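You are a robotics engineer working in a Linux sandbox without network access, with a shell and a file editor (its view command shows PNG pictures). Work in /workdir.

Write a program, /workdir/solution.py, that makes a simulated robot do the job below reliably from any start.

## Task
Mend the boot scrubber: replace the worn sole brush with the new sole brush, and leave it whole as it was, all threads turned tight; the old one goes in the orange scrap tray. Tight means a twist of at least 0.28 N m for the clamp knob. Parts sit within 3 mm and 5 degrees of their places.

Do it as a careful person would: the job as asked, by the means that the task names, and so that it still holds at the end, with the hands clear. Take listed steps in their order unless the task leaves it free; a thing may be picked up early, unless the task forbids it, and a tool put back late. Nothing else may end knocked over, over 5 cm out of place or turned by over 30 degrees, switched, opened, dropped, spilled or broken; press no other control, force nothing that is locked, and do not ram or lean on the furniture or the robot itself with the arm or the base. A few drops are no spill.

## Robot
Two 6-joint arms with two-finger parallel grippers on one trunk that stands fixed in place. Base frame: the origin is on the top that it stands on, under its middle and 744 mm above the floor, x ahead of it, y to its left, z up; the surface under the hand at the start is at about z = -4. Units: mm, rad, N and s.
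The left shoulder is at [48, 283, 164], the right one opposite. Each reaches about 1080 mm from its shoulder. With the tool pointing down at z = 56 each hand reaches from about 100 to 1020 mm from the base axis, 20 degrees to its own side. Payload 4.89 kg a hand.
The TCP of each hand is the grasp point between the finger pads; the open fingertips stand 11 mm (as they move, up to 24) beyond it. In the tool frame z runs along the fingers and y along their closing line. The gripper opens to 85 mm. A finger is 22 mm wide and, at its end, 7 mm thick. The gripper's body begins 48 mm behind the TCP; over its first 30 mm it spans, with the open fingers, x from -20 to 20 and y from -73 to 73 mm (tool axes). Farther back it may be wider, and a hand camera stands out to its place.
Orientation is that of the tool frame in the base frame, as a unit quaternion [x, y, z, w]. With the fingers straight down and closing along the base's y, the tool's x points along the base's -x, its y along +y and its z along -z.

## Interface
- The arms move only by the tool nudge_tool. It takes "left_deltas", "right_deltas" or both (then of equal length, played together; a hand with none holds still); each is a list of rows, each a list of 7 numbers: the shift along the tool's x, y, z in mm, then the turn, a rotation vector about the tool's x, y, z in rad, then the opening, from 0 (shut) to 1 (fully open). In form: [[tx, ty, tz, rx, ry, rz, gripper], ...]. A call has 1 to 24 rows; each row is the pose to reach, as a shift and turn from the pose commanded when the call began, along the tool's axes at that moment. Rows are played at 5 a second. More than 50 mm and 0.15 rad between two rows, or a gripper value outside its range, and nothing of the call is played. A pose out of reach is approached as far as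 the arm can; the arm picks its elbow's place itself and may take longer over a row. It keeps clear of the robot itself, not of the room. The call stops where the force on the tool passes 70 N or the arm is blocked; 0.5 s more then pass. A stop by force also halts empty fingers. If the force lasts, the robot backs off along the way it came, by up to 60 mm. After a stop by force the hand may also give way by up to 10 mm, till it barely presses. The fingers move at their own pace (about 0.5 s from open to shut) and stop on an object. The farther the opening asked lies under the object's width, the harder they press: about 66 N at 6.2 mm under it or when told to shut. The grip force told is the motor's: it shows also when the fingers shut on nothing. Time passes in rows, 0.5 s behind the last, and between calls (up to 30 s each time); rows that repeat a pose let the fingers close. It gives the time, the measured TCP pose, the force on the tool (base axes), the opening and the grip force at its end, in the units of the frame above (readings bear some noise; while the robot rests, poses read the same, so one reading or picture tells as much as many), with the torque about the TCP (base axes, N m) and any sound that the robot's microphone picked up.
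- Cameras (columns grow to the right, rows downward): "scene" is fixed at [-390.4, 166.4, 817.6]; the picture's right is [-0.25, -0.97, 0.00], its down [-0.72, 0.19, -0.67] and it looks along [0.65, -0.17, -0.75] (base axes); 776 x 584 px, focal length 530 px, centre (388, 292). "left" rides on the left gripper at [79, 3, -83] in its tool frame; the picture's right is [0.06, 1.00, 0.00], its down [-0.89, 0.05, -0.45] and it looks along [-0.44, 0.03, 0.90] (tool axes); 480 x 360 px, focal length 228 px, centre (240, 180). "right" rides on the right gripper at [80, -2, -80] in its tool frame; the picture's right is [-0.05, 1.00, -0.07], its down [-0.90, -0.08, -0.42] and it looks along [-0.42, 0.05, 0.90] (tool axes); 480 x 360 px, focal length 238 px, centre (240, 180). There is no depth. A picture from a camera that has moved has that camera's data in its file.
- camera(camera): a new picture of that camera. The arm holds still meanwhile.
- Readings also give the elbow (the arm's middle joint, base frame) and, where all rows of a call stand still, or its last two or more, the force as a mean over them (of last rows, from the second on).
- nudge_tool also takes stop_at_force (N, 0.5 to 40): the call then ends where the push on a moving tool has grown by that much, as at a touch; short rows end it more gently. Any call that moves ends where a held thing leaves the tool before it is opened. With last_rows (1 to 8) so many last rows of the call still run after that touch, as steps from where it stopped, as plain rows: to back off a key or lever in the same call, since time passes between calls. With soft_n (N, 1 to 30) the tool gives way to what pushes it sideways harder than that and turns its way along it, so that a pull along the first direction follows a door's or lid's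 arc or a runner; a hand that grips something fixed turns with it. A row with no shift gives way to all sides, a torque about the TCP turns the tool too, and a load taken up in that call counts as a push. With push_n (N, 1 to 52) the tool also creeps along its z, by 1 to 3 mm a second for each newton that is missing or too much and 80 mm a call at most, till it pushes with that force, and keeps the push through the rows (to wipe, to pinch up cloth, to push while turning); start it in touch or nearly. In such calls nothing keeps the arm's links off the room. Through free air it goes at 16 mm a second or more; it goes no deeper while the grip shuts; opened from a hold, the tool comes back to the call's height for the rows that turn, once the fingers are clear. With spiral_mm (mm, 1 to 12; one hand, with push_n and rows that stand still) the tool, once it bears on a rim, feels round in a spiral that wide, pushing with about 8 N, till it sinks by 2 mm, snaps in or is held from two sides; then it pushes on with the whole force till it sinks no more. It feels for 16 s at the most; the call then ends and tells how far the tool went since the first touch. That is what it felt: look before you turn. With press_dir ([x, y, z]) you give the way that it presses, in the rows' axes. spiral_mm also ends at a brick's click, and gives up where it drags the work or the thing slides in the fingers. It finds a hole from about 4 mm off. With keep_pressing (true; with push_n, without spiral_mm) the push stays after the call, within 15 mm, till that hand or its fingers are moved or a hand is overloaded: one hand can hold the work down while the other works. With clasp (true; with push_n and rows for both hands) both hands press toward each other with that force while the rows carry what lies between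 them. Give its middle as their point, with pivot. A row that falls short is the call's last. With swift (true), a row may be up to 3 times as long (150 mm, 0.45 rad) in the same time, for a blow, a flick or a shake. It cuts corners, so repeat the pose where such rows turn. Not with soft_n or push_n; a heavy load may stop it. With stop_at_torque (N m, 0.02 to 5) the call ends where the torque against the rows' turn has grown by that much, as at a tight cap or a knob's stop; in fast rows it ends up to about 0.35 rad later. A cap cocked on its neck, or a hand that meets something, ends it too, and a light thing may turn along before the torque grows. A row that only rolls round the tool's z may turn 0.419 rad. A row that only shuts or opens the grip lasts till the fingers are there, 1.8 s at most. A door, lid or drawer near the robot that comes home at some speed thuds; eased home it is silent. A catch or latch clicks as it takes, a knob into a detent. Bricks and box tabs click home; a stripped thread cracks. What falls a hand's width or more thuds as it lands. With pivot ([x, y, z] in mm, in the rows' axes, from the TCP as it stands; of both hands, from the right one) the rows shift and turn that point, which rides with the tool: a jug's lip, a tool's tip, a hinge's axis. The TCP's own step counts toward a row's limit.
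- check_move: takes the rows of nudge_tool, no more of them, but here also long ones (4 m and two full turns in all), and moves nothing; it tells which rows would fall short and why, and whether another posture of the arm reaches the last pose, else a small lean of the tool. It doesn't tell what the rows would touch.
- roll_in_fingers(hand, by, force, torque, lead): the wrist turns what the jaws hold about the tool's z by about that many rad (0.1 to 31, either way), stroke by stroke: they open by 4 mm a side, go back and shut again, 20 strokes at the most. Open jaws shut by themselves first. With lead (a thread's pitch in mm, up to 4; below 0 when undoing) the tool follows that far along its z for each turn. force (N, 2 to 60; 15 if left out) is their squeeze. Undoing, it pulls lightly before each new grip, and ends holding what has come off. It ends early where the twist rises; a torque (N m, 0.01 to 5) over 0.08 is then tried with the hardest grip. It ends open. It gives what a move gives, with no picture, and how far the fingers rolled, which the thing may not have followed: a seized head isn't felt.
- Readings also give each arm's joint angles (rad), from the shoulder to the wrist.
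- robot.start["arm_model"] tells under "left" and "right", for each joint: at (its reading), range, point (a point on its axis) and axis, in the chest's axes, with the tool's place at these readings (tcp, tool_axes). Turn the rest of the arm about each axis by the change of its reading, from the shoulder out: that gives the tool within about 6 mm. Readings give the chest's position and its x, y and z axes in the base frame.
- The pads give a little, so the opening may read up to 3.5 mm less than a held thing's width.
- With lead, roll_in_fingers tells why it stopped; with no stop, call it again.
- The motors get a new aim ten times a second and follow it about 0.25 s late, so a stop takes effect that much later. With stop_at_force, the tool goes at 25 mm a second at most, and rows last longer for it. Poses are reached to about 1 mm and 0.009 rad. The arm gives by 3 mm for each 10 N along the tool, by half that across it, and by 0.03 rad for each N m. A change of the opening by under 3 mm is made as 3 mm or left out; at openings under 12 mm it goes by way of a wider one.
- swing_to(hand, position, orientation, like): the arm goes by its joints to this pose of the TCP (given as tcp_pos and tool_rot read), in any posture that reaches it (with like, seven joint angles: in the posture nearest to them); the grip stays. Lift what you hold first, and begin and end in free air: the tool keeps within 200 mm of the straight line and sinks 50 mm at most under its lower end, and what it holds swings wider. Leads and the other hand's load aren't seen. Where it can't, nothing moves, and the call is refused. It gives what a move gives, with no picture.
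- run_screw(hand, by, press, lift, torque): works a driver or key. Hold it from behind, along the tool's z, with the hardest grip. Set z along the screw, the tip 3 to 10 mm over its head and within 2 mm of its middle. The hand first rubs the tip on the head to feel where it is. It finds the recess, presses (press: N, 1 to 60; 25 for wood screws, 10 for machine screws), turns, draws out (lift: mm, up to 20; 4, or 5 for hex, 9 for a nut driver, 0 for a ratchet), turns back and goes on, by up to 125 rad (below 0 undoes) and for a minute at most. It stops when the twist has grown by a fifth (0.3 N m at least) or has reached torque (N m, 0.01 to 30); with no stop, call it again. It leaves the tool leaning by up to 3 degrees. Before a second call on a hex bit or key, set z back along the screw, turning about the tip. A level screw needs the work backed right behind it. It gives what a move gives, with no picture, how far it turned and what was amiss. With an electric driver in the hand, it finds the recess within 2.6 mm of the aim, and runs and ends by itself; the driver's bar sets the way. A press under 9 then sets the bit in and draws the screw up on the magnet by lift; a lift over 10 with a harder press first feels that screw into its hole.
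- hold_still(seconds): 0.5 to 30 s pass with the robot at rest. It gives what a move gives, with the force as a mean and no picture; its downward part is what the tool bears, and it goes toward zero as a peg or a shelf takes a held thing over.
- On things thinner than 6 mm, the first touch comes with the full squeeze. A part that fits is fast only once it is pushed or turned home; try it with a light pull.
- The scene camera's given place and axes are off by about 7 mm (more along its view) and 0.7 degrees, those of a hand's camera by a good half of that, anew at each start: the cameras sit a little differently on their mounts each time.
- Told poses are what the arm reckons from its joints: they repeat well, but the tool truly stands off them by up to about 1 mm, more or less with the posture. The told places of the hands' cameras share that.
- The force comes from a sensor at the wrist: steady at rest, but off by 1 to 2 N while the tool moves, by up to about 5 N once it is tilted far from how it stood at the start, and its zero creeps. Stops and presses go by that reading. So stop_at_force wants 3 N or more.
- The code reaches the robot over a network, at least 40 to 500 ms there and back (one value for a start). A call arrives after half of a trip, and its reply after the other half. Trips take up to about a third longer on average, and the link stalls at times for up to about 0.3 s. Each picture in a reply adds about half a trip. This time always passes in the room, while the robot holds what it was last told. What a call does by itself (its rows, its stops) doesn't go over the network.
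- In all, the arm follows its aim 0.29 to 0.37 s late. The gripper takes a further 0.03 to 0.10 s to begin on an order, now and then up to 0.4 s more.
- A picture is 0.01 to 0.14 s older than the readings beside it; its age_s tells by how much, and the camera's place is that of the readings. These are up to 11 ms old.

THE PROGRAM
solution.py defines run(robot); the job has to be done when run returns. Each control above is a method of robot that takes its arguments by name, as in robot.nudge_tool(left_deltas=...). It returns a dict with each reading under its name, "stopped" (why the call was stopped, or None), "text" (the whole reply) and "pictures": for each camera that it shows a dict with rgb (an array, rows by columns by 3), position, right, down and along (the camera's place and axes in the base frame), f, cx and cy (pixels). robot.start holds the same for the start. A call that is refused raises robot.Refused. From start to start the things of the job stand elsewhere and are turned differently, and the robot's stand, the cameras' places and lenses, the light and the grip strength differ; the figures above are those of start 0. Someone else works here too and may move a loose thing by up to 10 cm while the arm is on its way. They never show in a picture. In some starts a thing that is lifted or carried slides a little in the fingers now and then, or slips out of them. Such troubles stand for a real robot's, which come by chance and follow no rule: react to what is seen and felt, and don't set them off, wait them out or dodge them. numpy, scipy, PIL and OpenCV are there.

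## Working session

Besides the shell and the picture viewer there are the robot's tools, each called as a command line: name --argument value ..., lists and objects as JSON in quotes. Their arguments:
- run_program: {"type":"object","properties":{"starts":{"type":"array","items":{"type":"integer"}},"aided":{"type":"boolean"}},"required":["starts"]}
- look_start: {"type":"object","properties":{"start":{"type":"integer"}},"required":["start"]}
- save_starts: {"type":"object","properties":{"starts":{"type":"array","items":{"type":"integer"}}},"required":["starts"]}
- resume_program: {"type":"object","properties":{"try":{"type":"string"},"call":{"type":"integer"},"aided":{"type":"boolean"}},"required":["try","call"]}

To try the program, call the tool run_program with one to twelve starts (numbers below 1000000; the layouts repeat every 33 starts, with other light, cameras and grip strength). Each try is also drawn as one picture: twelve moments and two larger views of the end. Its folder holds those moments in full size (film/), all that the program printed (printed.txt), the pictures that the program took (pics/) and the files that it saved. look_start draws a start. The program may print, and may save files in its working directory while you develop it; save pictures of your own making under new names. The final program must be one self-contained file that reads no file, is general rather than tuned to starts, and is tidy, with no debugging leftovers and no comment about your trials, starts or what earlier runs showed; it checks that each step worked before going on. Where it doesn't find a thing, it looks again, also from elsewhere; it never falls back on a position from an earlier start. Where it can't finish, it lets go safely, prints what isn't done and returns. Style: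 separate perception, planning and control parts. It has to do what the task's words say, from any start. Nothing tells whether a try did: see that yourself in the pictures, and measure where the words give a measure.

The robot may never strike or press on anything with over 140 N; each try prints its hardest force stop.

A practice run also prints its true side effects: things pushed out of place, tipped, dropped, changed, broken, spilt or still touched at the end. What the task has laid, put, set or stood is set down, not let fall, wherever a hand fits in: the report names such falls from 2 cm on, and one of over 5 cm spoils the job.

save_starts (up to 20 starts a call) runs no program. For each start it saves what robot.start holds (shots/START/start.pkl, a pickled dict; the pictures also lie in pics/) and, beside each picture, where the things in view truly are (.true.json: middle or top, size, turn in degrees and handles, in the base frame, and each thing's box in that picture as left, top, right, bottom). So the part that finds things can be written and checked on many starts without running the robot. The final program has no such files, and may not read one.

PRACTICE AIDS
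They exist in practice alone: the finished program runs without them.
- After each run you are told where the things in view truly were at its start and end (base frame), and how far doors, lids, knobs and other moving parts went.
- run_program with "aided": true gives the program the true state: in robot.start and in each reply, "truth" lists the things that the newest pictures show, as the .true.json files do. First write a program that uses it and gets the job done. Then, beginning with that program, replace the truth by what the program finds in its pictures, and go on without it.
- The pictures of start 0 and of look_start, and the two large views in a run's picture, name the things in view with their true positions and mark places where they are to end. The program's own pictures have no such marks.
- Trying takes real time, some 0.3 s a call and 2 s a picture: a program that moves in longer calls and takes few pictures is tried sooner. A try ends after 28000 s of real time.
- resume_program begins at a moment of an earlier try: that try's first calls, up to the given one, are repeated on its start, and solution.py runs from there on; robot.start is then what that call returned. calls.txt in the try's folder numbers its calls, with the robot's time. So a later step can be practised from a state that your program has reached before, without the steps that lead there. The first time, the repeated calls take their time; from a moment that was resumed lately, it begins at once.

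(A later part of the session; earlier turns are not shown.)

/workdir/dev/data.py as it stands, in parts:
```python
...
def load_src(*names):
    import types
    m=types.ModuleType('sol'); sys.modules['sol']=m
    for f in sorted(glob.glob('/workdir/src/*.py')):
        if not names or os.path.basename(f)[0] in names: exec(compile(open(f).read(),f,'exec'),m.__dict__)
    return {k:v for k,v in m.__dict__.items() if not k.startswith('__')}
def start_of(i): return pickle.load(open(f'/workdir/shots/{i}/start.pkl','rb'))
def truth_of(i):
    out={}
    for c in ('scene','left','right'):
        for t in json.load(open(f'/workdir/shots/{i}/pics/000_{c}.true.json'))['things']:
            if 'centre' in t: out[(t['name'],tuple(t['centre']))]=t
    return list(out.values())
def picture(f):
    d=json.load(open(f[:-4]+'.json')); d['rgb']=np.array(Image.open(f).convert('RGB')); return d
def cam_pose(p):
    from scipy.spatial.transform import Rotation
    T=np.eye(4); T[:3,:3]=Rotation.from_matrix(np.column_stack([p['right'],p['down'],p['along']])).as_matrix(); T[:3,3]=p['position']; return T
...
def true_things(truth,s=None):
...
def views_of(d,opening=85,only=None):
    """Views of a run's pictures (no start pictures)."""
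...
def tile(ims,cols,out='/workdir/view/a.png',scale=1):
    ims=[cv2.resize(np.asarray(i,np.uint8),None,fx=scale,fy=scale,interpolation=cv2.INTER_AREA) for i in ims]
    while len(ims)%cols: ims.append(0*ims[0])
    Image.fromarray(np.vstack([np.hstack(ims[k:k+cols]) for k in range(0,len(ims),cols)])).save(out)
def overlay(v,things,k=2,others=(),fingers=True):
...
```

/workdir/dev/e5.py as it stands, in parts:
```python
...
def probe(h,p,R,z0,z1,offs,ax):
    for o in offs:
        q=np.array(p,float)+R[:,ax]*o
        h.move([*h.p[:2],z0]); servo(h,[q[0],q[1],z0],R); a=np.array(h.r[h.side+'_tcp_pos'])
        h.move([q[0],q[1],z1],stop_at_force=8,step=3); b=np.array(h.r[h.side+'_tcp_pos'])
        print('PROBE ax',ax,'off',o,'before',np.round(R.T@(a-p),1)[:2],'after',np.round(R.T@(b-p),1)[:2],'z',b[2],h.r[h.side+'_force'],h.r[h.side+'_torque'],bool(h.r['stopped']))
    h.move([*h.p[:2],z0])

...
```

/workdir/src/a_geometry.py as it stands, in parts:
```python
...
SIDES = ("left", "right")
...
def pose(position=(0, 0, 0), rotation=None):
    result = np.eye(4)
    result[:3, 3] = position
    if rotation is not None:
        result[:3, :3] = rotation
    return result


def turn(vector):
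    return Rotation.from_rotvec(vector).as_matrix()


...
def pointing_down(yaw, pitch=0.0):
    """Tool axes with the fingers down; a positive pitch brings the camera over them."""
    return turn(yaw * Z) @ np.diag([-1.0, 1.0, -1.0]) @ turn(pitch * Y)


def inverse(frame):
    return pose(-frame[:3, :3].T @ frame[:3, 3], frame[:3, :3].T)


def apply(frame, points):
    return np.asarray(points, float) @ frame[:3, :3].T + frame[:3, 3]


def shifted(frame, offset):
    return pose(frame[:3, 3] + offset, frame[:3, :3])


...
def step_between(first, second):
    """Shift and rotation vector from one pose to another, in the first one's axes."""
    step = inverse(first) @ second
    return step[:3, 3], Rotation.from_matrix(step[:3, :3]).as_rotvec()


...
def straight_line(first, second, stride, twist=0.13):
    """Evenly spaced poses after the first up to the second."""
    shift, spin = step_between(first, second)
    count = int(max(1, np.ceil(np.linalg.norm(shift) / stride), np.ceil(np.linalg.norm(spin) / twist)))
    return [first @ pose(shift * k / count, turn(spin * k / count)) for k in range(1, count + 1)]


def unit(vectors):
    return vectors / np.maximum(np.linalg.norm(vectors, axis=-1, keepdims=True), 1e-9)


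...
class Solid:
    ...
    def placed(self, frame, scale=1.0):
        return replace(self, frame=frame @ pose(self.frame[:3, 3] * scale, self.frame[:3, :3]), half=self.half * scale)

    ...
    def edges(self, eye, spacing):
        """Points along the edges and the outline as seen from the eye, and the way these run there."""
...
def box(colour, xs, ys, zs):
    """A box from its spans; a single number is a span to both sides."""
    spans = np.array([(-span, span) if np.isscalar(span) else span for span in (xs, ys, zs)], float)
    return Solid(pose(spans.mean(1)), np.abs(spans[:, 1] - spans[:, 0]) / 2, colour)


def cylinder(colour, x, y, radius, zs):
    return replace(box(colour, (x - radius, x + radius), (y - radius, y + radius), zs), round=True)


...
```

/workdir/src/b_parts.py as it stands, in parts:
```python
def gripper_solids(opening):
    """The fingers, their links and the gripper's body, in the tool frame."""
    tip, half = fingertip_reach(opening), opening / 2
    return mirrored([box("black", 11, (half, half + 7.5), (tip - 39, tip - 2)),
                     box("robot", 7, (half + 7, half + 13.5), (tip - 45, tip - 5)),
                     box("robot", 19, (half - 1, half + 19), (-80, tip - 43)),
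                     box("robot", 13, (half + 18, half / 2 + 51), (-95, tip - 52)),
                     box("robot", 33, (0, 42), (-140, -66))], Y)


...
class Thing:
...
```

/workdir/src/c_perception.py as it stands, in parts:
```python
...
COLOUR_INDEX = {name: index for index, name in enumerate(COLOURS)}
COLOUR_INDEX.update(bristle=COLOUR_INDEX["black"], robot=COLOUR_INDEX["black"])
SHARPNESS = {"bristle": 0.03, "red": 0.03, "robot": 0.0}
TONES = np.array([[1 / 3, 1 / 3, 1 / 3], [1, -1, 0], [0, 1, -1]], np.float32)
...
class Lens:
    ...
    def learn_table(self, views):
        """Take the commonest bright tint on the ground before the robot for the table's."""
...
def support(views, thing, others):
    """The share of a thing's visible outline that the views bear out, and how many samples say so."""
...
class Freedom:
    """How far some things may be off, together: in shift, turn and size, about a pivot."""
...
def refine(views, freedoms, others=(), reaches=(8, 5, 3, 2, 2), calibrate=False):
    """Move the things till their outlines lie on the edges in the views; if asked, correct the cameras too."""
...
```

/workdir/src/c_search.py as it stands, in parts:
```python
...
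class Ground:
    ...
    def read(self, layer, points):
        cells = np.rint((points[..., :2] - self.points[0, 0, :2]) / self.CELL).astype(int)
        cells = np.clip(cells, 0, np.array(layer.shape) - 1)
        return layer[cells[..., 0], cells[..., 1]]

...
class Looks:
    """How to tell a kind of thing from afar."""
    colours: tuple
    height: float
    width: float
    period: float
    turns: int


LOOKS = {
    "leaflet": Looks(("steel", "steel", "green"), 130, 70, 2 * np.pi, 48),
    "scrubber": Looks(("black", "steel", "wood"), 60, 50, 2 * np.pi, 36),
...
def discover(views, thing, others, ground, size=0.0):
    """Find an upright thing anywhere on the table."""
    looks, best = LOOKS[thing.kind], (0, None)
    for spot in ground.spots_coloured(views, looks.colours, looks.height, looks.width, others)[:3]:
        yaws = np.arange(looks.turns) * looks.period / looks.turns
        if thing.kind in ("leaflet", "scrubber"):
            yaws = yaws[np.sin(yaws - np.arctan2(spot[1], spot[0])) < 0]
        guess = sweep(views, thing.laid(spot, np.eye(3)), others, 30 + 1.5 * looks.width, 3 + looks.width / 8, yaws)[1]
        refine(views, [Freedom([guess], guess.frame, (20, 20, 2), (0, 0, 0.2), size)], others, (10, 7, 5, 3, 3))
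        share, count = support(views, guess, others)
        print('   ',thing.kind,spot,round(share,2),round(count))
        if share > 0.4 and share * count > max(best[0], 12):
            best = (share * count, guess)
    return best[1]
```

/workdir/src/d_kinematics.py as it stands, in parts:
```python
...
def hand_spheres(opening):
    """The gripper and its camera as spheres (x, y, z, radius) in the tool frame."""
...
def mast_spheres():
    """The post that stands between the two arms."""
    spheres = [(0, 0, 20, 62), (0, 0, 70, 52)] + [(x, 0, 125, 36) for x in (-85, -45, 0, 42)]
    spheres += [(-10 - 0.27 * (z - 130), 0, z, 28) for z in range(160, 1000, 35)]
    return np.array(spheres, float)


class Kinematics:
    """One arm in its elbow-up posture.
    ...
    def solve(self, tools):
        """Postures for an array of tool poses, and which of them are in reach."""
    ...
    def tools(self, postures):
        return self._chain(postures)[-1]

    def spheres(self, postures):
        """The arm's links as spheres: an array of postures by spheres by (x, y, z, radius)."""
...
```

View /workdir/view/a.png

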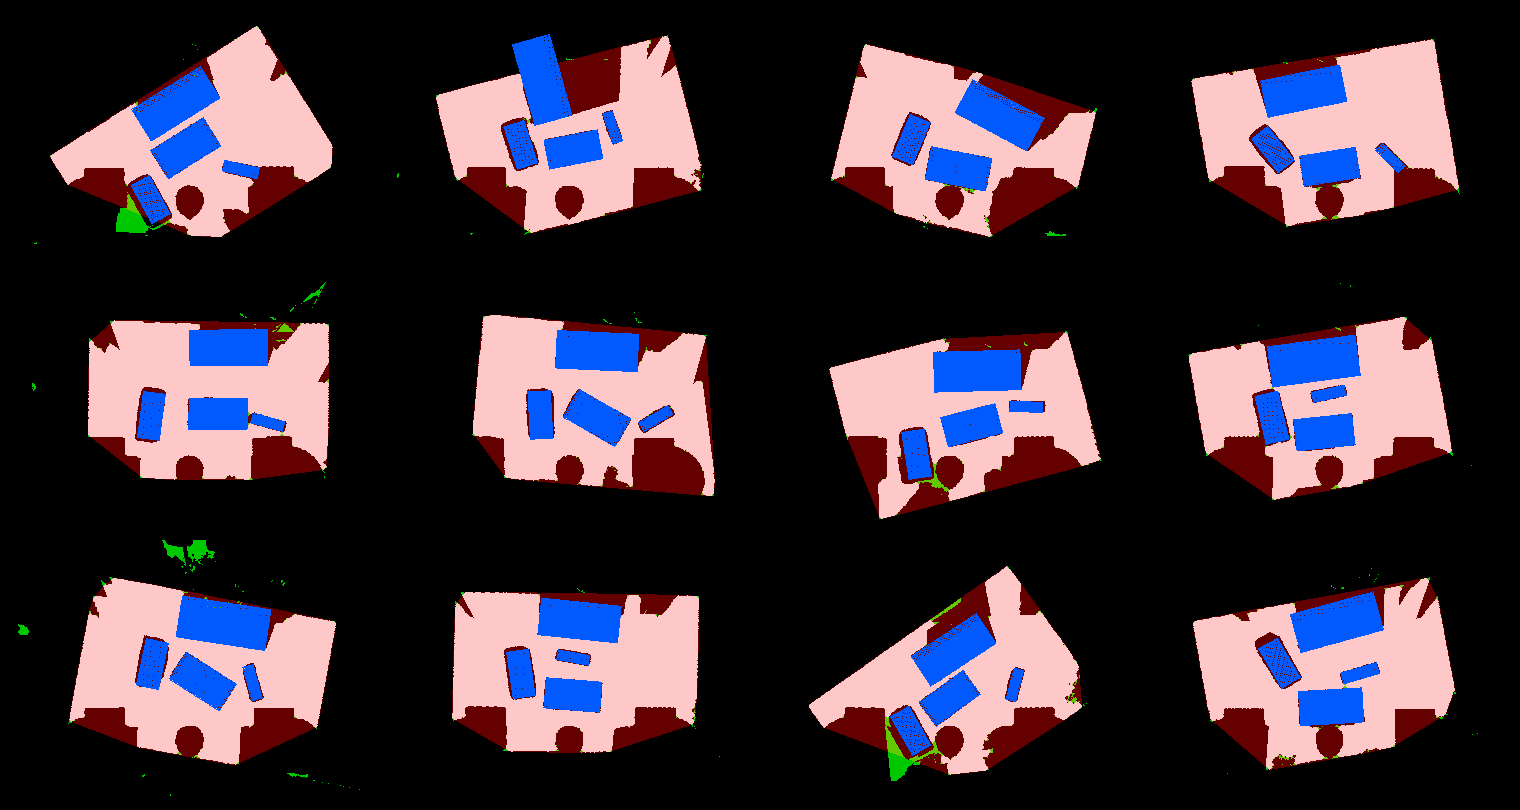

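```bash
cd /workdir; python3 - <<'E'
s=open('src/c_search.py').read()
s=s.replace("        print('   ',thing.kind,spot,round(share,2),round(count))\n","")
s=s.replace("30 + 1.5 * looks.width, 3 + looks.width / 8","looks.radius, 3 + looks.width / 8")
s=s.replace("    width: float\n    period","    width: float\n    radius: float\n    period")
for a,b in [("130, 70,","130, 70, 220,"),("60, 50,","60, 50, 110,"),("20, 40,","20, 40, 90,"),("25, 25,","25, 25, 70,"),("20, 25,","20, 25, 70,"),("3, 50,","3, 50, 110,"),("40, 25,","40, 25, 60,"),("18, 12,","18, 12, 25,")]: s=s.replace(a,b)
open('src/c_search.py','w').write(s)
s=open('src/c_perception.py').read()
s=s.replace('robot=COLOUR_INDEX["black"])','robot=COLOUR_INDEX["black"], brass=COLOUR_INDEX["wood"])').replace('"robot": 0.0}','"brass": 0.03, "robot": 0.0}')
open('src/c_perception.py','w').write(s)
E
cat > dev/t5.py <<'E'
from data import *
import time
globals().update(load_src())
np.set_printoptions(precision=1,suppress=True,linewidth=200)
E=[];D=[];ims=[]
for s in map(int,sys.argv[1:]):
    V=views_of(f'runs/017_start{s}')
    for k in (0,1): V[k].lens.learn_table(V[k::2])
    b=[t for t in true_things(truth_of(s)) if t.kind=='base'][0]; t=Thing('scrubber',b.frame,b.scale)
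    refine(V,[Freedom([t],t.frame,(20,20,10),(0,0,.2),.05)],calibrate=True,reaches=(14,10,6,4,3,2,2))
    e=[V[k].lens.error*[1,1,1,1e3,1e3,1e3] for k in (0,1)]; E+=e; D.append([*(t.frame[:3,3]-b.frame[:3,3]),(t.scale-b.scale)*290])
    print(s,np.array(D[-1]),*e,[round(support([v],Thing('fingers',v.tool),[])[0],2) for v in V])
    ims+=[overlay(V[k],[t])[360:720] for k in (4,5)]
print(np.mean(E,0),np.std(E,0),np.mean(D,0),np.std(D,0))
tile(ims[:8],2)
E
python3 dev/t5.py 0 2 3 4 5 6 12 19 20 24 25 29
```

```text
0 [ 0.4 -1.1 -0.8 -0.4] [-2.4 -2.5  2.8 -4.4 -2.8  2.3] [-3.8  3.9 -4.3 11.1  4.8  5. ] [np.float64(0.53), np.float64(0.7), np.float64(0.47), np.float64(0.63), np.float64(0.51), np.float64(0.57)]
2 [ 1.7  0.4  1.3 -0.5] [  0.9  -0.6 -11.5  -5.1   4.    1.7] [ 2.7  5.8 -2.3  2.4 -4.1  0.7] [np.float64(0.1), np.float64(0.49), np.float64(0.53), np.float64(0.59), np.float64(0.56), np.float64(0.54)]
3 [-0.3 -0.9  0.  -1.1] [ 0.6  1.  -3.5 -2.3 -1.3  1.9] [ 1.4  3.8 -1.3  1.3 -1.9 -4.7] [np.float64(0.43), np.float64(0.42), np.float64(0.34), np.float64(0.46), np.float64(0.61), np.float64(0.56)]
4 [ 0.6  0.1  2.4 -2.3] [-1.4 -2.7  0.1  0.2 -3.8 -3. ] [-0.   6.2  0.7 -0.3  3.6 -7. ] [np.float64(0.26), np.float64(0.47), np.float64(0.23), np.float64(0.53), np.float64(0.56), np.float64(0.62)]
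5 [-0.4  0.2  0.7 -1.6] [-0.4  3.6 -7.   2.  -4.2 -5.4] [ -0.2  -0.6 -11.4   1.   -5.   -1. ] [np.float64(0.34), np.float64(0.21), np.float64(0.35), np.float64(0.35), np.float64(0.52), np.float64(0.46)]
6 [ 0.1 -0.4 -0.1 -0.8] [-6.3  1.1 -4.3  7.1  0.5  1.2] [ 2.1  7.3  0.2  6.6 -0.9  0.9] [np.float64(0.48), np.float64(0.46), np.float64(0.33), np.float64(0.51), np.float64(0.45), np.float64(0.53)]
12 [ 0.3 -1.5  0.8 -1.2] [  3.   -0.1 -10.    4.2   5.7  -0. ] [ 1.4  0.1 -6.8 -0.5 -0.4  3.9] [np.float64(0.51), np.float64(0.3), np.float64(0.58), np.float64(0.42), np.float64(0.63), np.float64(0.64)]
19 [ 0.1 -0.  -0.2 -1.5] [-0.9  2.4 -0.3  6.5 -1.7 -0.2] [-0.3  1.3 -3.5 -2.3  0.9 -2.9] [np.float64(0.25), np.float64(0.35), np.float64(0.3), np.float64(0.39), np.float64(0.54), np.float64(0.43)]
20 [-0.9 -0.1  1.8 -1.6] [-0.1  2.   4.7  7.   0.9  3.7] [ 2.3  3.4 -3.2  0.5 -2.1  0.9] [np.float64(0.47), np.float64(0.26), np.float64(0.3), np.float64(0.44), np.float64(0.43), np.float64(0.56)]
24 [ 0.1  0.5 -0.5 -0.4] [ 2.3  0.3 -3.7  1.5  1.6 -1.6] [ 3.5 -0.9  2.1  0.1  3.8  2. ] [np.float64(0.38), np.float64(0.31), np.float64(0.43), np.float64(0.39), np.float64(0.48), np.float64(0.42)]
25 [-0.8 -0.9 -0.1 -0.6] [ 0.9  3.2  0.3  0.2 -7.6 -0.8] [ 0.5  3.4 -2.  -0.6 -1.5 -0.3] [np.float64(0.47), np.float64(0.69), np.float64(0.57), np.float64(0.72), np.float64(0.48), np.float64(0.69)]
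29 [ 0.5  0.4 -0.4 -0.6] [-4.   0.4  5.4 -2.3  2.2  5.2] [ 1.2  2.5  0.8 -6.2  6.9 -1.6] [np.float64(0.31), np.float64(0.5), np.float64(0.54), np.float64(0.41), np.float64(0.5), np.float64(0.43)]
[ 0.1  1.8 -2.4  1.2 -0.1  0. ] [2.3 2.5 4.5 4.1 3.6 3.1] [ 0.1 -0.3  0.4 -1. ] [0.7 0.6 1.  0.6]
```

View /workdir/view/a.png

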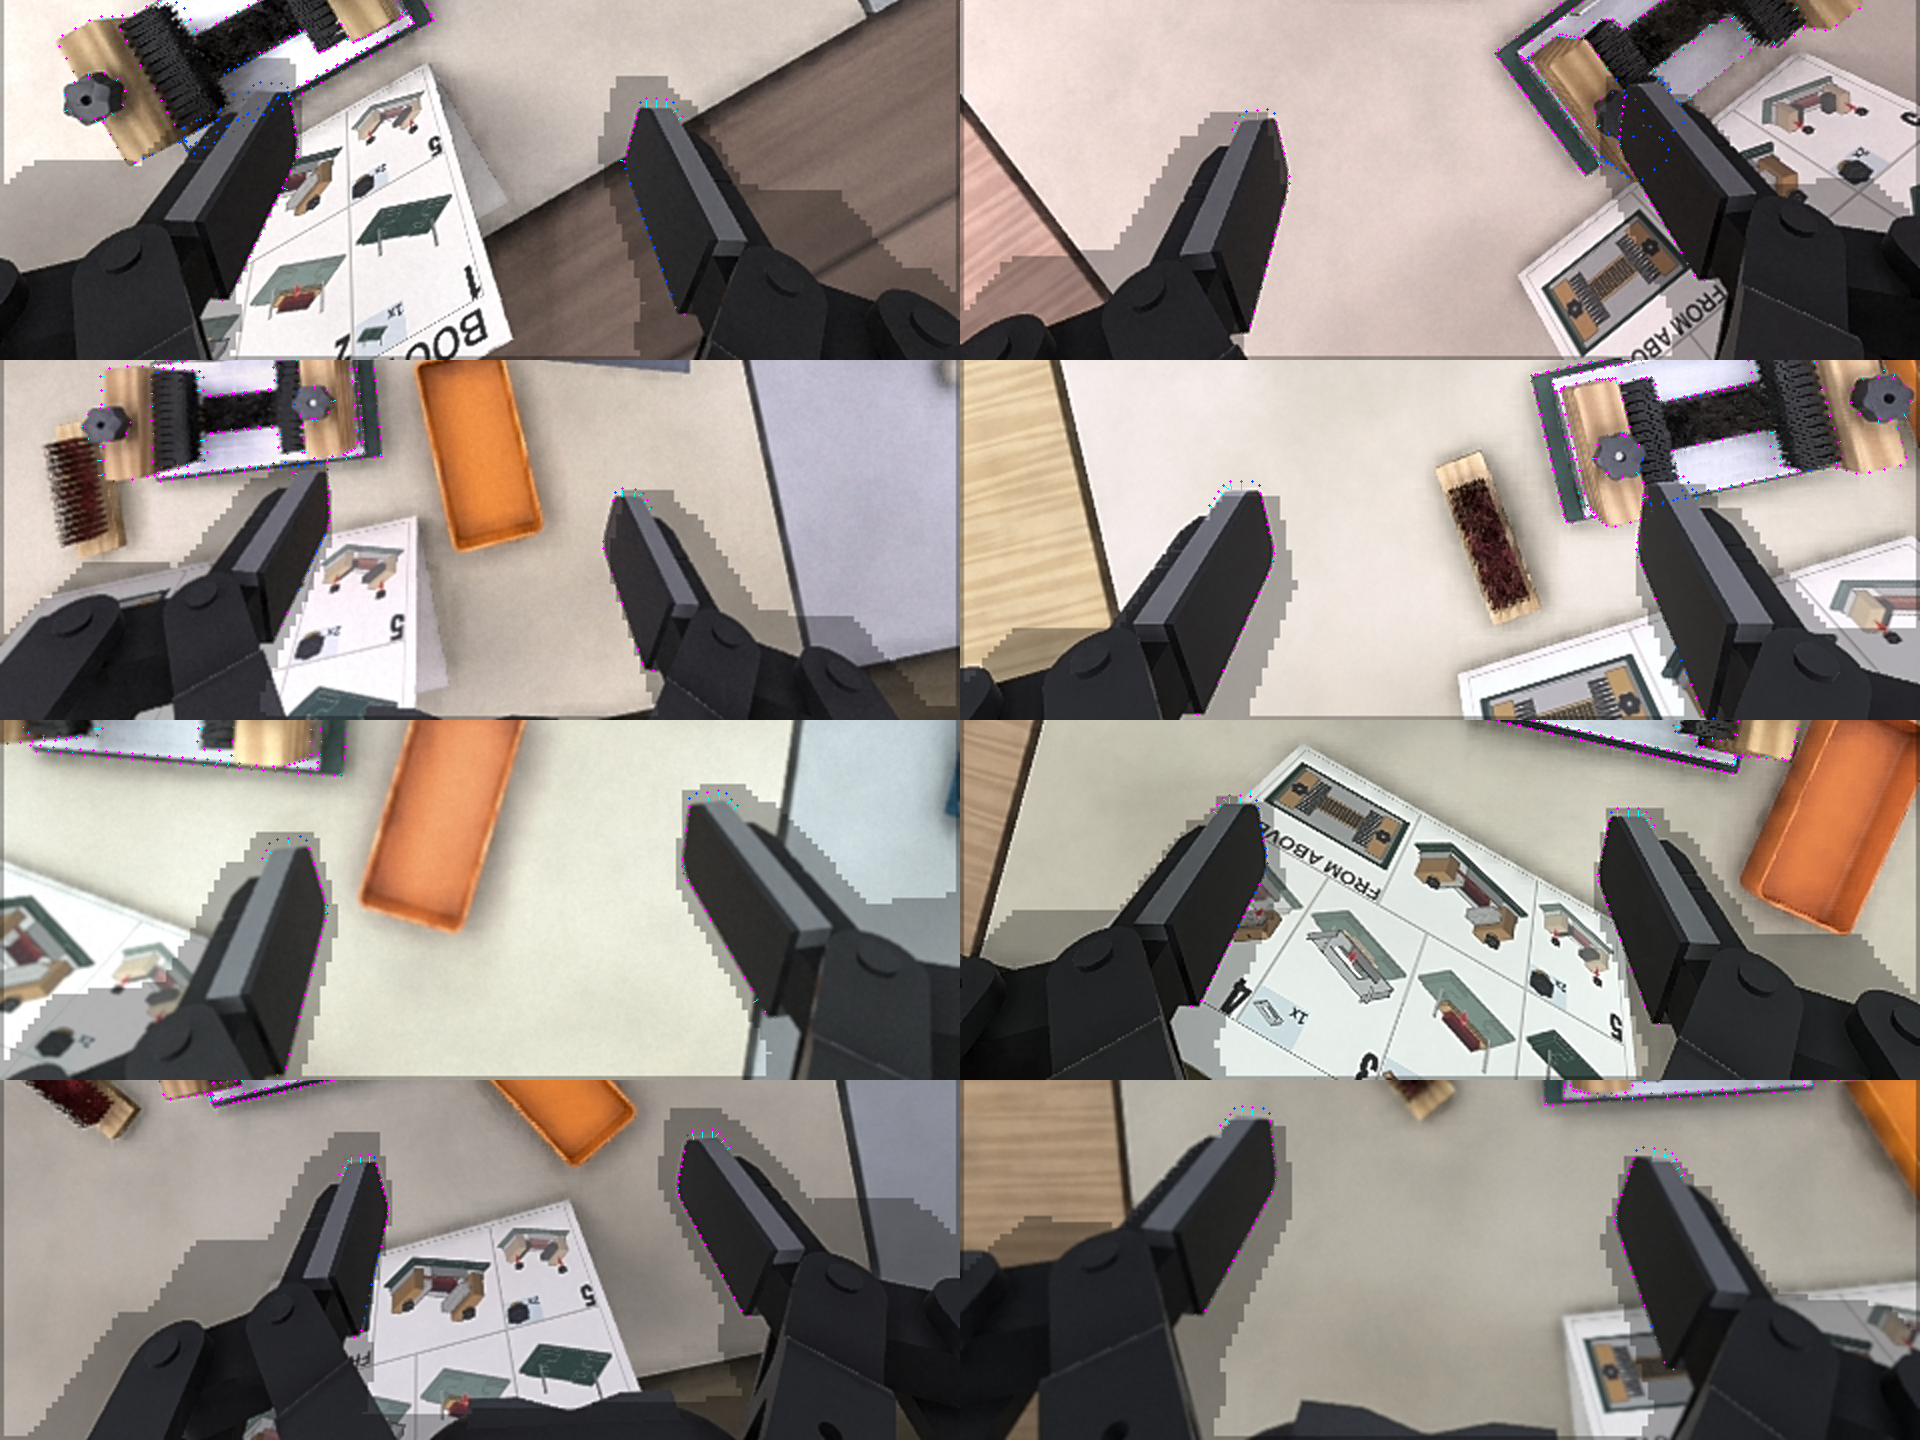

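```bash
cd /workdir
python3 - <<'E'
s=open('src/b_parts.py').read()
s=s.replace('''box("black", 11, (half, half + 7.5), (tip - 39, tip - 2)),
''','''box("black", 11, (half, half + 1), (tip - 39, tip - 2)),
                     box("robot", 11, (half + 1, half + 7.5), (tip - 39, tip - 3)),
''')
open('src/b_parts.py','w').write(s)
E
cat > dev/e7.py <<'E'
import pickle,re,time
def tool(r,k): return pose(r[k+'_tcp_pos'],Rotation.from_quat(r[k+'_tool_rot']).as_matrix())
def both(robot,r,goals,g):
    now={k:tool(r,k) for k in SIDES}
    steps={k:step_between(now[k],goals[k]) for k in SIDES}
    n=max(len(straight_line(now[k],goals[k],45)) for k in SIDES)
    rows={k+'_deltas':[[*map(float,steps[k][0]*i/n),*map(float,steps[k][1]*i/n),g] for i in range(1,n+1)] for k in SIDES}
    return robot.nudge_tool(**rows)
def gap(a,b): return (np.linalg.norm(a[:,None,:3]-b[None,:,:3],axis=-1)-a[:,None,3]-b[None,:,3]).min()
def body(K,q,op):
    h=hand_spheres(op); h[:,:3]=apply(K.tools(q)[0],h[:,:3]); return K.spheres(q)[0],h
def run(robot):
    r=robot.start; rng=np.random.default_rng(int(r['left_tcp_pos'][0])); out=[]
    K={k:Kinematics(r['arm_model'][k],np.array(r['chest position'])) for k in SIDES}
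    r=both(robot,r,{k:pose([*r[k+'_tcp_pos'][:2],400],tool(r,k)[:3,:3]) for k in SIDES},1.0)
    for op in (70,15):
        r=both(robot,r,{k:pose((330,230*s,390),pointing_down(0,0)) for k,s in zip(SIDES,(1,-1))},op/85)
        Q={k:K[k].solve(tool(r,k))[0][0] for k in SIDES}
        n=0
        while n<75:
            k=SIDES[rng.integers(2)]; o=SIDES[k=='left']; s=K[k].sign; mode=['mast','mast','self','self','other'][n%5]
            other=np.concatenate(body(K[o],Q[o],op))
            def clear(q):
                a,h=body(K[k],q,op); al=np.concatenate([a,h])
                return dict(mast=gap(al,mast_spheres()),self=gap(np.concatenate([a[-10:],h]),a[:13]),other=gap(al,other))
            c={'mast':np.array([0,0,rng.uniform(20,130)]),'self':np.array([60,350*s,rng.uniform(20,250)]),'other':np.array([330,-230*s,rng.uniform(50,400)])}[mode]
            a=rng.uniform(-1.8,1.8); d=np.array([np.cos(a),np.sin(a),0]); R=pointing_down(rng.uniform(-3.14,3.14),rng.choice([0,0,0.3,0.6,-0.3]))
            T=[pose(c+d*t,R) for t in np.arange(420,0,-5.)]; q,ok=K[k].solve(T); C=[clear(x) for x in q]; m=np.array([min(x.values()) for x in C])
            if not (m<0).any(): continue
            z=int(np.argmax(m<0))
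            if z<13 or C[z][mode]>=0 or not ok[z-13:z+3].all() or z+5>len(T): continue
            T=T[z-13:z+5]; via=np.linspace(Q[k],q[z-13],7)[1:-1]
            if min(min(clear(x).values()) for x in np.linspace(Q[k],q[z-13],20))<25: continue
            now=tool(r,k); rows=[[*map(float,np.concatenate(step_between(now,t))),op/85] for t in list(K[k].tools(via))+T]
            t0=time.time(); x=robot.check_move(**{k+'_deltas':rows}); n+=1
            out.append(dict(side=k,mode=mode,op=op,T=T,text=x['text'],other=tool(r,o),dt=time.time()-t0))
    pickle.dump(out,open('probe.pkl','wb'))
E
cat src/a_geometry.py src/d_kinematics.py dev/e7.py > solution.py
```

```text
(no output)
```

run_program --starts '[3,4]' --aided true

```text
start 3: the program ran to its end; ended at 54 s after 153 calls; force stops 0; side effects: none; picture: runs/019_start3/film.png
truly, at the start (base frame, mm): scrubber base middle [155.0, -44.0, 58.0], turned -101.0 degrees; new sole brush middle [12.0, -265.0, 12.0], turned -22.0 degrees; scraper frame middle [155.0, -44.0, 37.0], turned -101.0 degrees; side brush middle [172.0, 46.0, 64.0], turned -101.0 degrees; side brush middle [137.0, -135.0, 64.0], turned 79.0 degrees; clamp knob middle [176.0, 64.0, 121.0], turned -48.0 degrees; clamp knob middle [134.0, -153.0, 122.0], turned -94.0 degrees; worn sole brush middle [155.0, -44.0, 25.0], turned -101.0 degrees; orange scrap tray top [300.0, 190.0, -5.0], turned -113.0 degrees; scrubber leaflet middle [422.0, -252.0, 119.0], turned -118.0 degrees; scrap tray middle [300.0, 190.0, 8.0], turned -113.0 degrees
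truly, at the end (base frame, mm): scrubber base middle [155.0, -44.0, 58.0], turned -101.0 degrees; new sole brush middle [12.0, -265.0, 12.0], turned -22.0 degrees; scraper frame middle [155.0, -44.0, 37.0], turned -101.0 degrees; side brush middle [172.0, 46.0, 64.0], turned -101.0 degrees; side brush middle [137.0, -135.0, 64.0], turned 79.0 degrees; clamp knob middle [176.0, 64.0, 121.0], turned -48.0 degrees; clamp knob middle [134.0, -153.0, 122.0], turned -94.0 degrees; worn sole brush middle [155.0, -44.0, 25.0], turned -101.0 degrees; orange scrap tray top [300.0, 190.0, -5.0], turned -113.0 degrees; scrubber leaflet middle [422.0, -252.0, 119.0], turned -118.0 degrees; scrap tray middle [300.0, 190.0, 8.0], turned -113.0 degrees

start 4: the program ran to its end; ended at 56 s after 153 calls; force stops 0; side effects: none; picture: runs/019_start4/film.png
truly, at the start (base frame, mm): scrubber base middle [162.0, -3.0, 61.0], turned -81.0 degrees; new sole brush middle [212.0, -304.0, 19.0], turned 45.0 degrees; scraper frame middle [162.0, -3.0, 42.0], turned -81.0 degrees; side brush middle [149.0, 81.0, 67.0], turned -81.0 degrees; side brush middle [175.0, -86.0, 67.0], turned 99.0 degrees; clamp knob middle [146.0, 98.0, 117.0], turned -81.0 degrees; clamp knob middle [177.0, -104.0, 117.0], turned -81.0 degrees; worn sole brush middle [162.0, -3.0, 30.0], turned -81.0 degrees; scrubber leaflet middle [536.0, 128.0, 125.0], turned -78.0 degrees
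truly, at the end (base frame, mm): scrubber base middle [162.0, -3.0, 61.0], turned -81.0 degrees; new sole brush middle [212.0, -304.0, 19.0], turned 45.0 degrees; scraper frame middle [162.0, -3.0, 42.0], turned -81.0 degrees; side brush middle [149.0, 81.0, 67.0], turned -81.0 degrees; side brush middle [175.0, -86.0, 67.0], turned 99.0 degrees; clamp knob middle [146.0, 98.0, 117.0], turned -81.0 degrees; clamp knob middle [177.0, -104.0, 117.0], turned -81.0 degrees; worn sole brush middle [162.0, -3.0, 30.0], turned -81.0 degrees; orange scrap tray top [245.0, 280.0, 3.0], turned -51.0 degrees; scrubber leaflet middle [536.0, 128.0, 125.0], turned -78.0 degrees; scrap tray middle [245.0, 280.0, 16.0], turned -51.0 degrees
```

```bash
cd /workdir; ls runs/018_start3; python3 -c "
import pickle,numpy as np
o=pickle.load(open('runs/018_start3/probe.pkl','rb'))
for x in o[:7]: print(x['mode'],round(x['dt'],1),x['text'][:420])
print(np.mean([x['dt'] for x in o]))"
```

```text
ls: cannot access 'runs/018_start3': No such file or directory
Traceback (most recent call last):
  File "<string>", line 3, in <module>
    o=pickle.load(open('runs/018_start3/probe.pkl','rb'))
                  ~~~~^^^^^^^^^^^^^^^^^^^^^^^^^^^^^^^^^^
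FileNotFoundError: [Errno 2] No such file or directory: 'runs/018_start3/probe.pkl'
```

```bash
cd /workdir; ls runs/019_start3; python3 -c "
import pickle,numpy as np
o=pickle.load(open('runs/019_start3/probe.pkl','rb'))
for x in o[:6]: print(x['mode'],round(x['dt'],1),x['text'][:330])
print(np.mean([x['dt'] for x in o]))"
```

```text
calls.txt
film
film.png
pics
printed.txt
probe.pkl
solution.py
mast 0.2 every row is in reach
mast 0.3 left hand would fall short: row 22, 23 (row 22: the arm would meet the robot's body; short by 5.0 mm and 0.0 rad; no clear posture reaches the last pose from here; it does with the tool turned by [-0.209, 0.384, 0.297] rad about the base axes)
self 0.3 right hand would fall short: row 20, 21, 22, 23 (row 20: the arm would meet the robot's body; short by 7.0 mm and 0.0 rad; no clear posture reaches the last pose from here; it does with the tool turned by [-0.122, 0.209, 0.07] rad about the base axes)
self 0.3 left hand would fall short: row 21, 22, 23 (row 21: the arm would meet the robot's body; short by 8.0 mm and 0.0 rad; no clear posture reaches the last pose from here; it does with the tool turned by [0.227, 0.14, 0.0] rad about the base axes)
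other 0.3 left hand would fall short: row 19, 20, 21, 22, 23 (row 19: the arm would meet the other arm; short by 4.0 mm and 0.0 rad; no clear posture reaches the last pose from here; it does with the tool turned by [-0.262, -0.017, 0.0] rad about the base axes)
mast 0.3 every row is in reach
0.28807750542958577
```

```bash
cd /workdir; cat > dev/t6.py <<'E'
from data import *
globals().update(load_src())
np.set_printoptions(precision=0,suppress=True,linewidth=200)
o=pickle.load(open('runs/019_start3/probe.pkl','rb'))+pickle.load(open('runs/019_start4/probe.pkl','rb'))
st=start_of(3); K={k:Kinematics(st['arm_model'][k],np.array(st['chest position'])) for k in SIDES}
def body(k,T,op):
    h=hand_spheres(op); h[:,:3]=apply(T,h[:,:3]); return K[k].spheres(K[k].solve(T)[0])[0],h
res={}
for x in o:
    m=re.search(r'row (\d+): the arm would meet ([^;]*); short by ([\d.]+)',x['text'])
    if m and int(m[1])<=6: print('early',x['mode'],x['text'][:120]); continue
    d=unit(x['T'][0][:3,3]-x['T'][1][:3,3])
    T=shifted(x['T'][int(m[1])-6],d*min(float(m[3]),9)) if m else x['T'][-1]
    k=x['side']; a,h=body(k,T,x['op']); A=np.concatenate([a,h]); na=len(a)
    B={'mast':mast_spheres(),'self':a[:13],'other':np.concatenate(body(SIDES[k=='left'],x['other'],x['op']))}[x['mode']]
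    G=np.linalg.norm(A[:,None,:3]-B[None,:,:3],axis=-1)-A[:,None,3]-B[None,:,3]
    if x['mode']=='self': G[:na-10]=999
    i,j=np.unravel_index(G.argmin(),G.shape)
    hs=hand_spheres(x['op'])[i-na] if i>=na else None
    name='arm' if i<na else 'cam' if hs[0]>40 else 'body' if hs[1]==0 else 'knuckle' if hs[2]<-50 else 'link' if hs[3]>5 else 'tip'
    res.setdefault((x['mode'],name),[]).append(f"{'' if m else '<'}{G.min():.0f}"+(f'@{j}' if x['mode']!='other' else ''))
for k,v in sorted(res.items()): print(k,' '.join(sorted(v,key=lambda s:(int(s.split('@')[-1].strip('<')),s))))
E
python3 dev/t6.py; python3 - <<'E'
from PIL import Image
import glob
fs=['shots/0/pics/000_scene.png','shots/1/pics/000_scene.png','shots/4/pics/000_scene.png','shots/2/pics/000_scene.png']
bx=[(330,300,530,500),(0,350,200,550),(110,270,310,470),(370,384,570,584)]
im=Image.new('RGB',(1600,400))
for k,(f,b) in enumerate(zip(fs,bx)): im.paste(Image.open(f).crop(b).resize((400,400),Image.LANCZOS),(400*k,0))
im.save('view/a.png')
E
```

```text
early other left hand would fall short: row 6, 7, 8, 9, 10, 11, 12, 13, 14, 15, 16, 17, 18, 19, 20, 21, 22, 23 (row 6: the arm would
('mast', 'arm') <-16@8 -8@10 1@11
('mast', 'body') -14@5 -7@5 <-14@5 <-17@5 <-17@5 <-20@5 <-21@5 <-21@5 <-21@5 <-22@5 <-22@5 <-22@5 <-22@5
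('mast', 'cam') <-14@4 -9@5 <-10@5 <-11@5 <-13@5 <-13@5 <-14@5 <-14@5 <-15@5 <-15@5 <-16@5 <-18@5 <-18@5 <-19@5 <-20@5 <-21@5 <-21@5 <-21@5 <-5@5 <-6@5 <-7@5 <-8@5 <-8@5 <-19@6 -16@7 -18@7 <-19@7 <-20@7 <-20@7
('mast', 'knuckle') -6@5 <-11@5 <-12@5 <-13@5 <-13@5 <-13@5 <-14@5 <-15@5 <-15@5 <-17@5 <-17@5 <-18@5 <-18@5 <-18@5 <-18@5 <-18@5 <-18@5 <-18@5 <-19@5 <-19@5 <-19@5 <-19@5 <-20@5 <-20@5 <-20@5 <-20@5 <-20@5 <-22@5 <-22@5 <-22@5 <-24@5 <-4@5 <-8@5
('mast', 'link') -10@5 <-10@5 <-11@5 <-12@5 <-13@5 <-13@5 <-13@5 <-13@5 <-14@5 <-15@5 <-15@5 <-16@5 <-16@5 <-16@5 <-17@5 <-17@5 <-18@5 <-18@5 <-19@5 <-19@5 <-19@5 <-20@5 <-20@5 <-20@5 <-20@5 <-20@5 <-20@5 <-21@5 <-21@5 <-21@5 <-22@5 <-24@5
('mast', 'tip') -8@0 -13@1 -15@1 <-10@1 <-19@5 <-19@5 <-19@5 <-21@5 <-21@5 <-7@5
('other', 'arm') <-23 <-23 <-22 <-22 <-22 <-20 <-19 <-18 <-18 <-17 <-15 -10 -7 -7 -7 -6 -6 -6 -5 -3 <-3 -2 -2 -1 -1 -1 -1 -1 <-1 0 0 0 1 1 1 4 4 5 6 8 8 9 19 20
('other', 'body') <-24 <-22 <-18 <-13
('other', 'cam') <-21 <-19 <-19 <-17 <-16 <-15 -13 -11 <-3
('other', 'knuckle') <-20 <-18
('self', 'cam') 16@2 29@2 -10@3 -11@3 -6@3 -8@3 -1@4 -1@4 -6@4 5@4 6@4 6@4 7@4 8@4 -0@5 -3@5 -8@5 20@5 2@5 2@5 3@5 3@5 3@5 3@5 4@5 5@5 5@5 6@5 7@5 8@5 9@5 9@5
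('self', 'knuckle') 13@2 23@2 -1@3 10@4 10@4 11@4 12@4 13@4 13@4 16@4 17@4 18@4 23@4 4@4 10@5 10@5 13@5 14@5 18@5 18@5 18@5 22@5 31@5 <-22@5 <-29@5 <-32@5 <-33@5 <-41@5
('self', 'link') 18@2 16@3 12@4 21@4 22@4 27@4 29@4 29@4 <-24@4 <-30@4 12@5 17@5 18@5 18@5 19@5 20@5 22@5 24@5 24@5 26@5 27@5 28@5 28@5 <-31@5 <-39@5 <-45@5
('self', 'tip') 18@2 14@3 20@3 6@3 12@4 13@4 15@4 16@4 16@4 19@4 21@4 26@4 28@4 <-32@4 <-37@4 12@5 15@5 16@5 16@5 17@5 20@5 20@5 20@5 21@5 22@5 23@5 24@5 24@5 24@5 25@5 27@5 27@5 28@5 8@5
```

View /workdir/view/a.png

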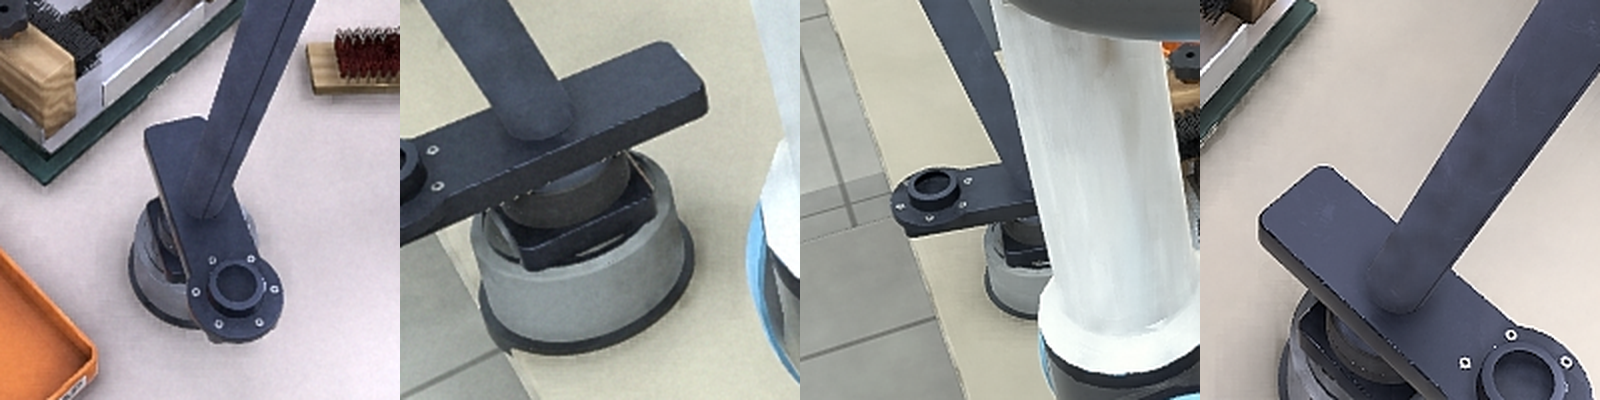

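```bash
cd /workdir; cat > dev/t7.py <<'E'
from data import *
globals().update(load_src())
M=[cylinder("black",0,0,56,(-5,45)),cylinder("black",0,0,33,(45,135)),box("black",(-110,60),25,(135,155)),cylinder("black",0,0,18,(0,850)).placed(pose((-10,0,155),turn(-0.24*Y)))]
P=[box("black",(-50,170),(310*s,530*s),(-5,2)) for s in (1,-1)]
ims=[]
def draw(img,C,f,c,solids,at,r):
    def proj(P):
        l=apply(inverse(C),P); return np.array(c)+f*l[...,:2]/np.maximum(l[...,2:],1)
    o=proj(np.array(at)); k=230/r
    im=cv2.warpAffine(img,np.array([[k,0,230-k*o[0]],[0,k,230-k*o[1]]]),(460,460),flags=cv2.INTER_CUBIC)
    for s in solids:
        for p in (proj(s.edges(C[:3,3],4)[0])-o)*k+230:
            if abs(p).max()<2000: cv2.circle(im,tuple(p.astype(int)),1,(255,255,0),-1)
    ims.append(im)
for s,e in ((1,0),(34,0),(4,0),(2,0)):
    p=picture(f'shots/{s}/pics/000_scene.png'); draw(p['rgb'],cam_pose(p),p['f'],(p['cx'],p['cy']),M,(0,0,130.),130)
for s in (0,24):
    V=views_of(f'runs/017_start{s}')
    for k in (0,1): V[k].lens.learn_table(V[k::2])
    b=[t for t in true_things(truth_of(s)) if t.kind=='base'][0]; t=Thing('scrubber',b.frame,b.scale)
    refine(V,[Freedom([t],t.frame,(20,20,10),(0,0,.2),.05)],calibrate=True,reaches=(14,8,4,2))
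    for v in V[4:]: draw(v.image.astype(np.uint8),v.camera,v.focal,v.centre,M+P,(50,v.eye[1]*0.6,100.),115)
tile(ims,4)
E
python3 dev/t7.py
```

```text
(no output)
```

View /workdir/view/a.png

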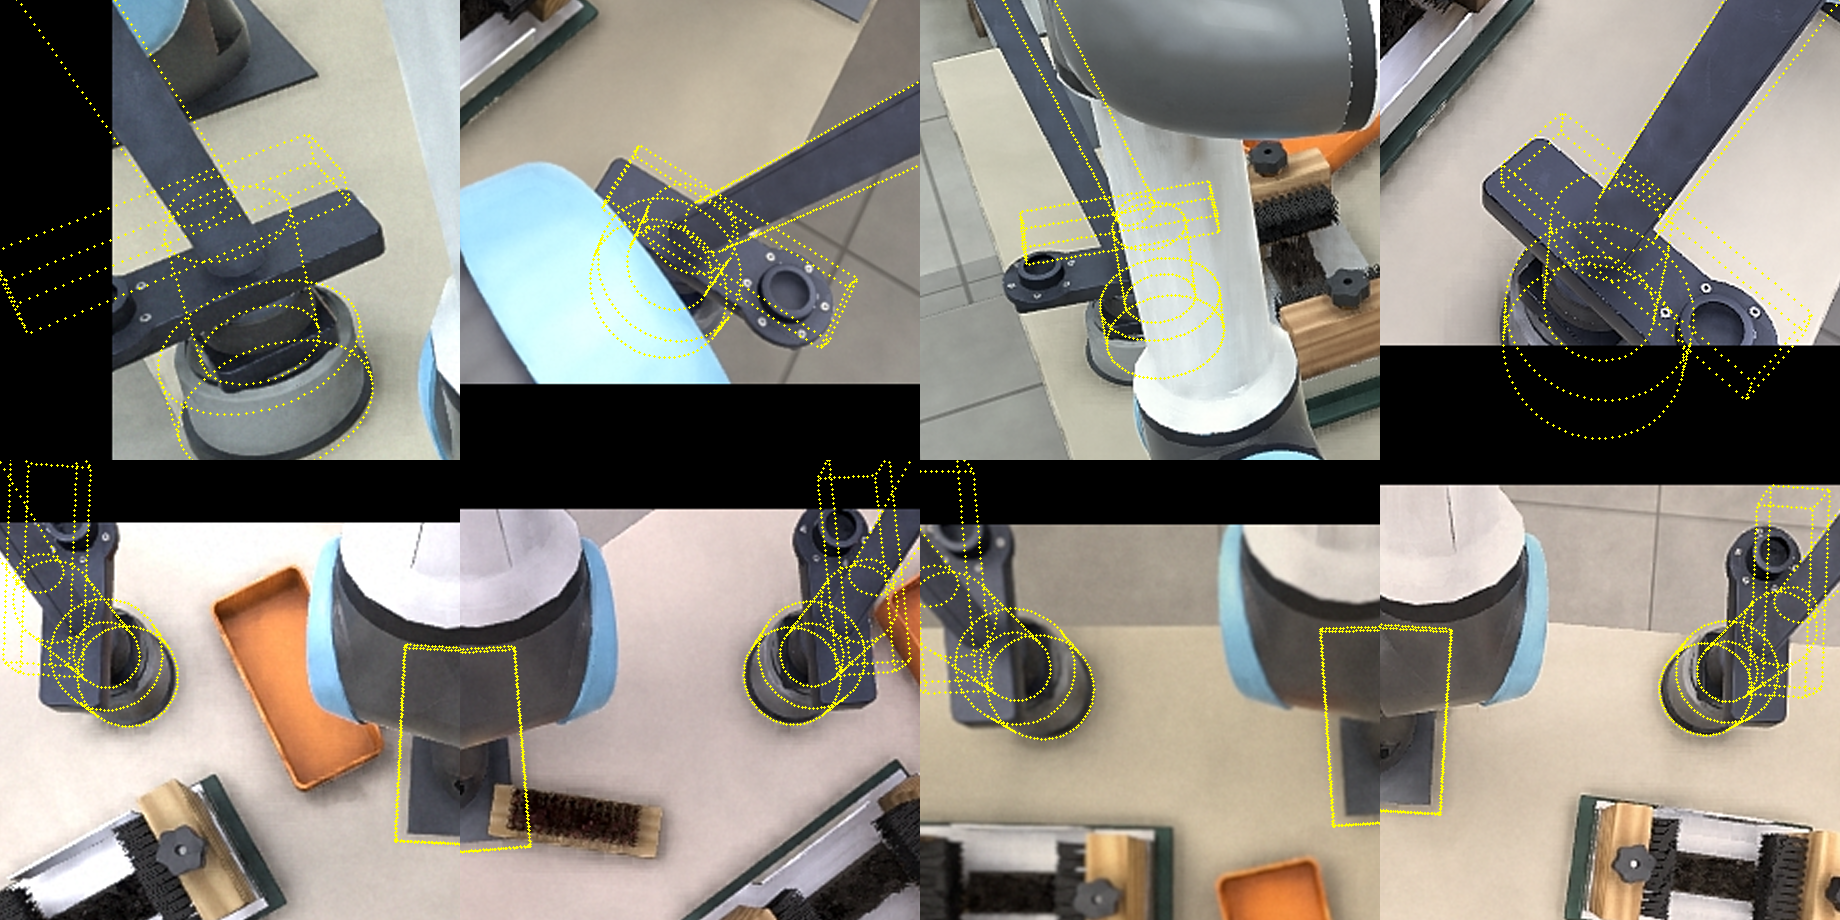

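```bash
cd /workdir; sed -i 's/^M=.*/M=[cylinder("black",0,0,54,(-5,40)),box("black",(-120,74),25,(86,104)),cylinder("black",0,0,17,(0,850)).placed(pose((-5,0,104),turn(-0.24*Y)))]/; s/(-50,170),(310\*s,530\*s)/(-40,160),(320*s,520*s)/; s/tile(ims,4)/tile([ims[i] for i in (0,2,4,7)],4)/' dev/t7.py; python3 dev/t7.py
```

```text
(no output)
```

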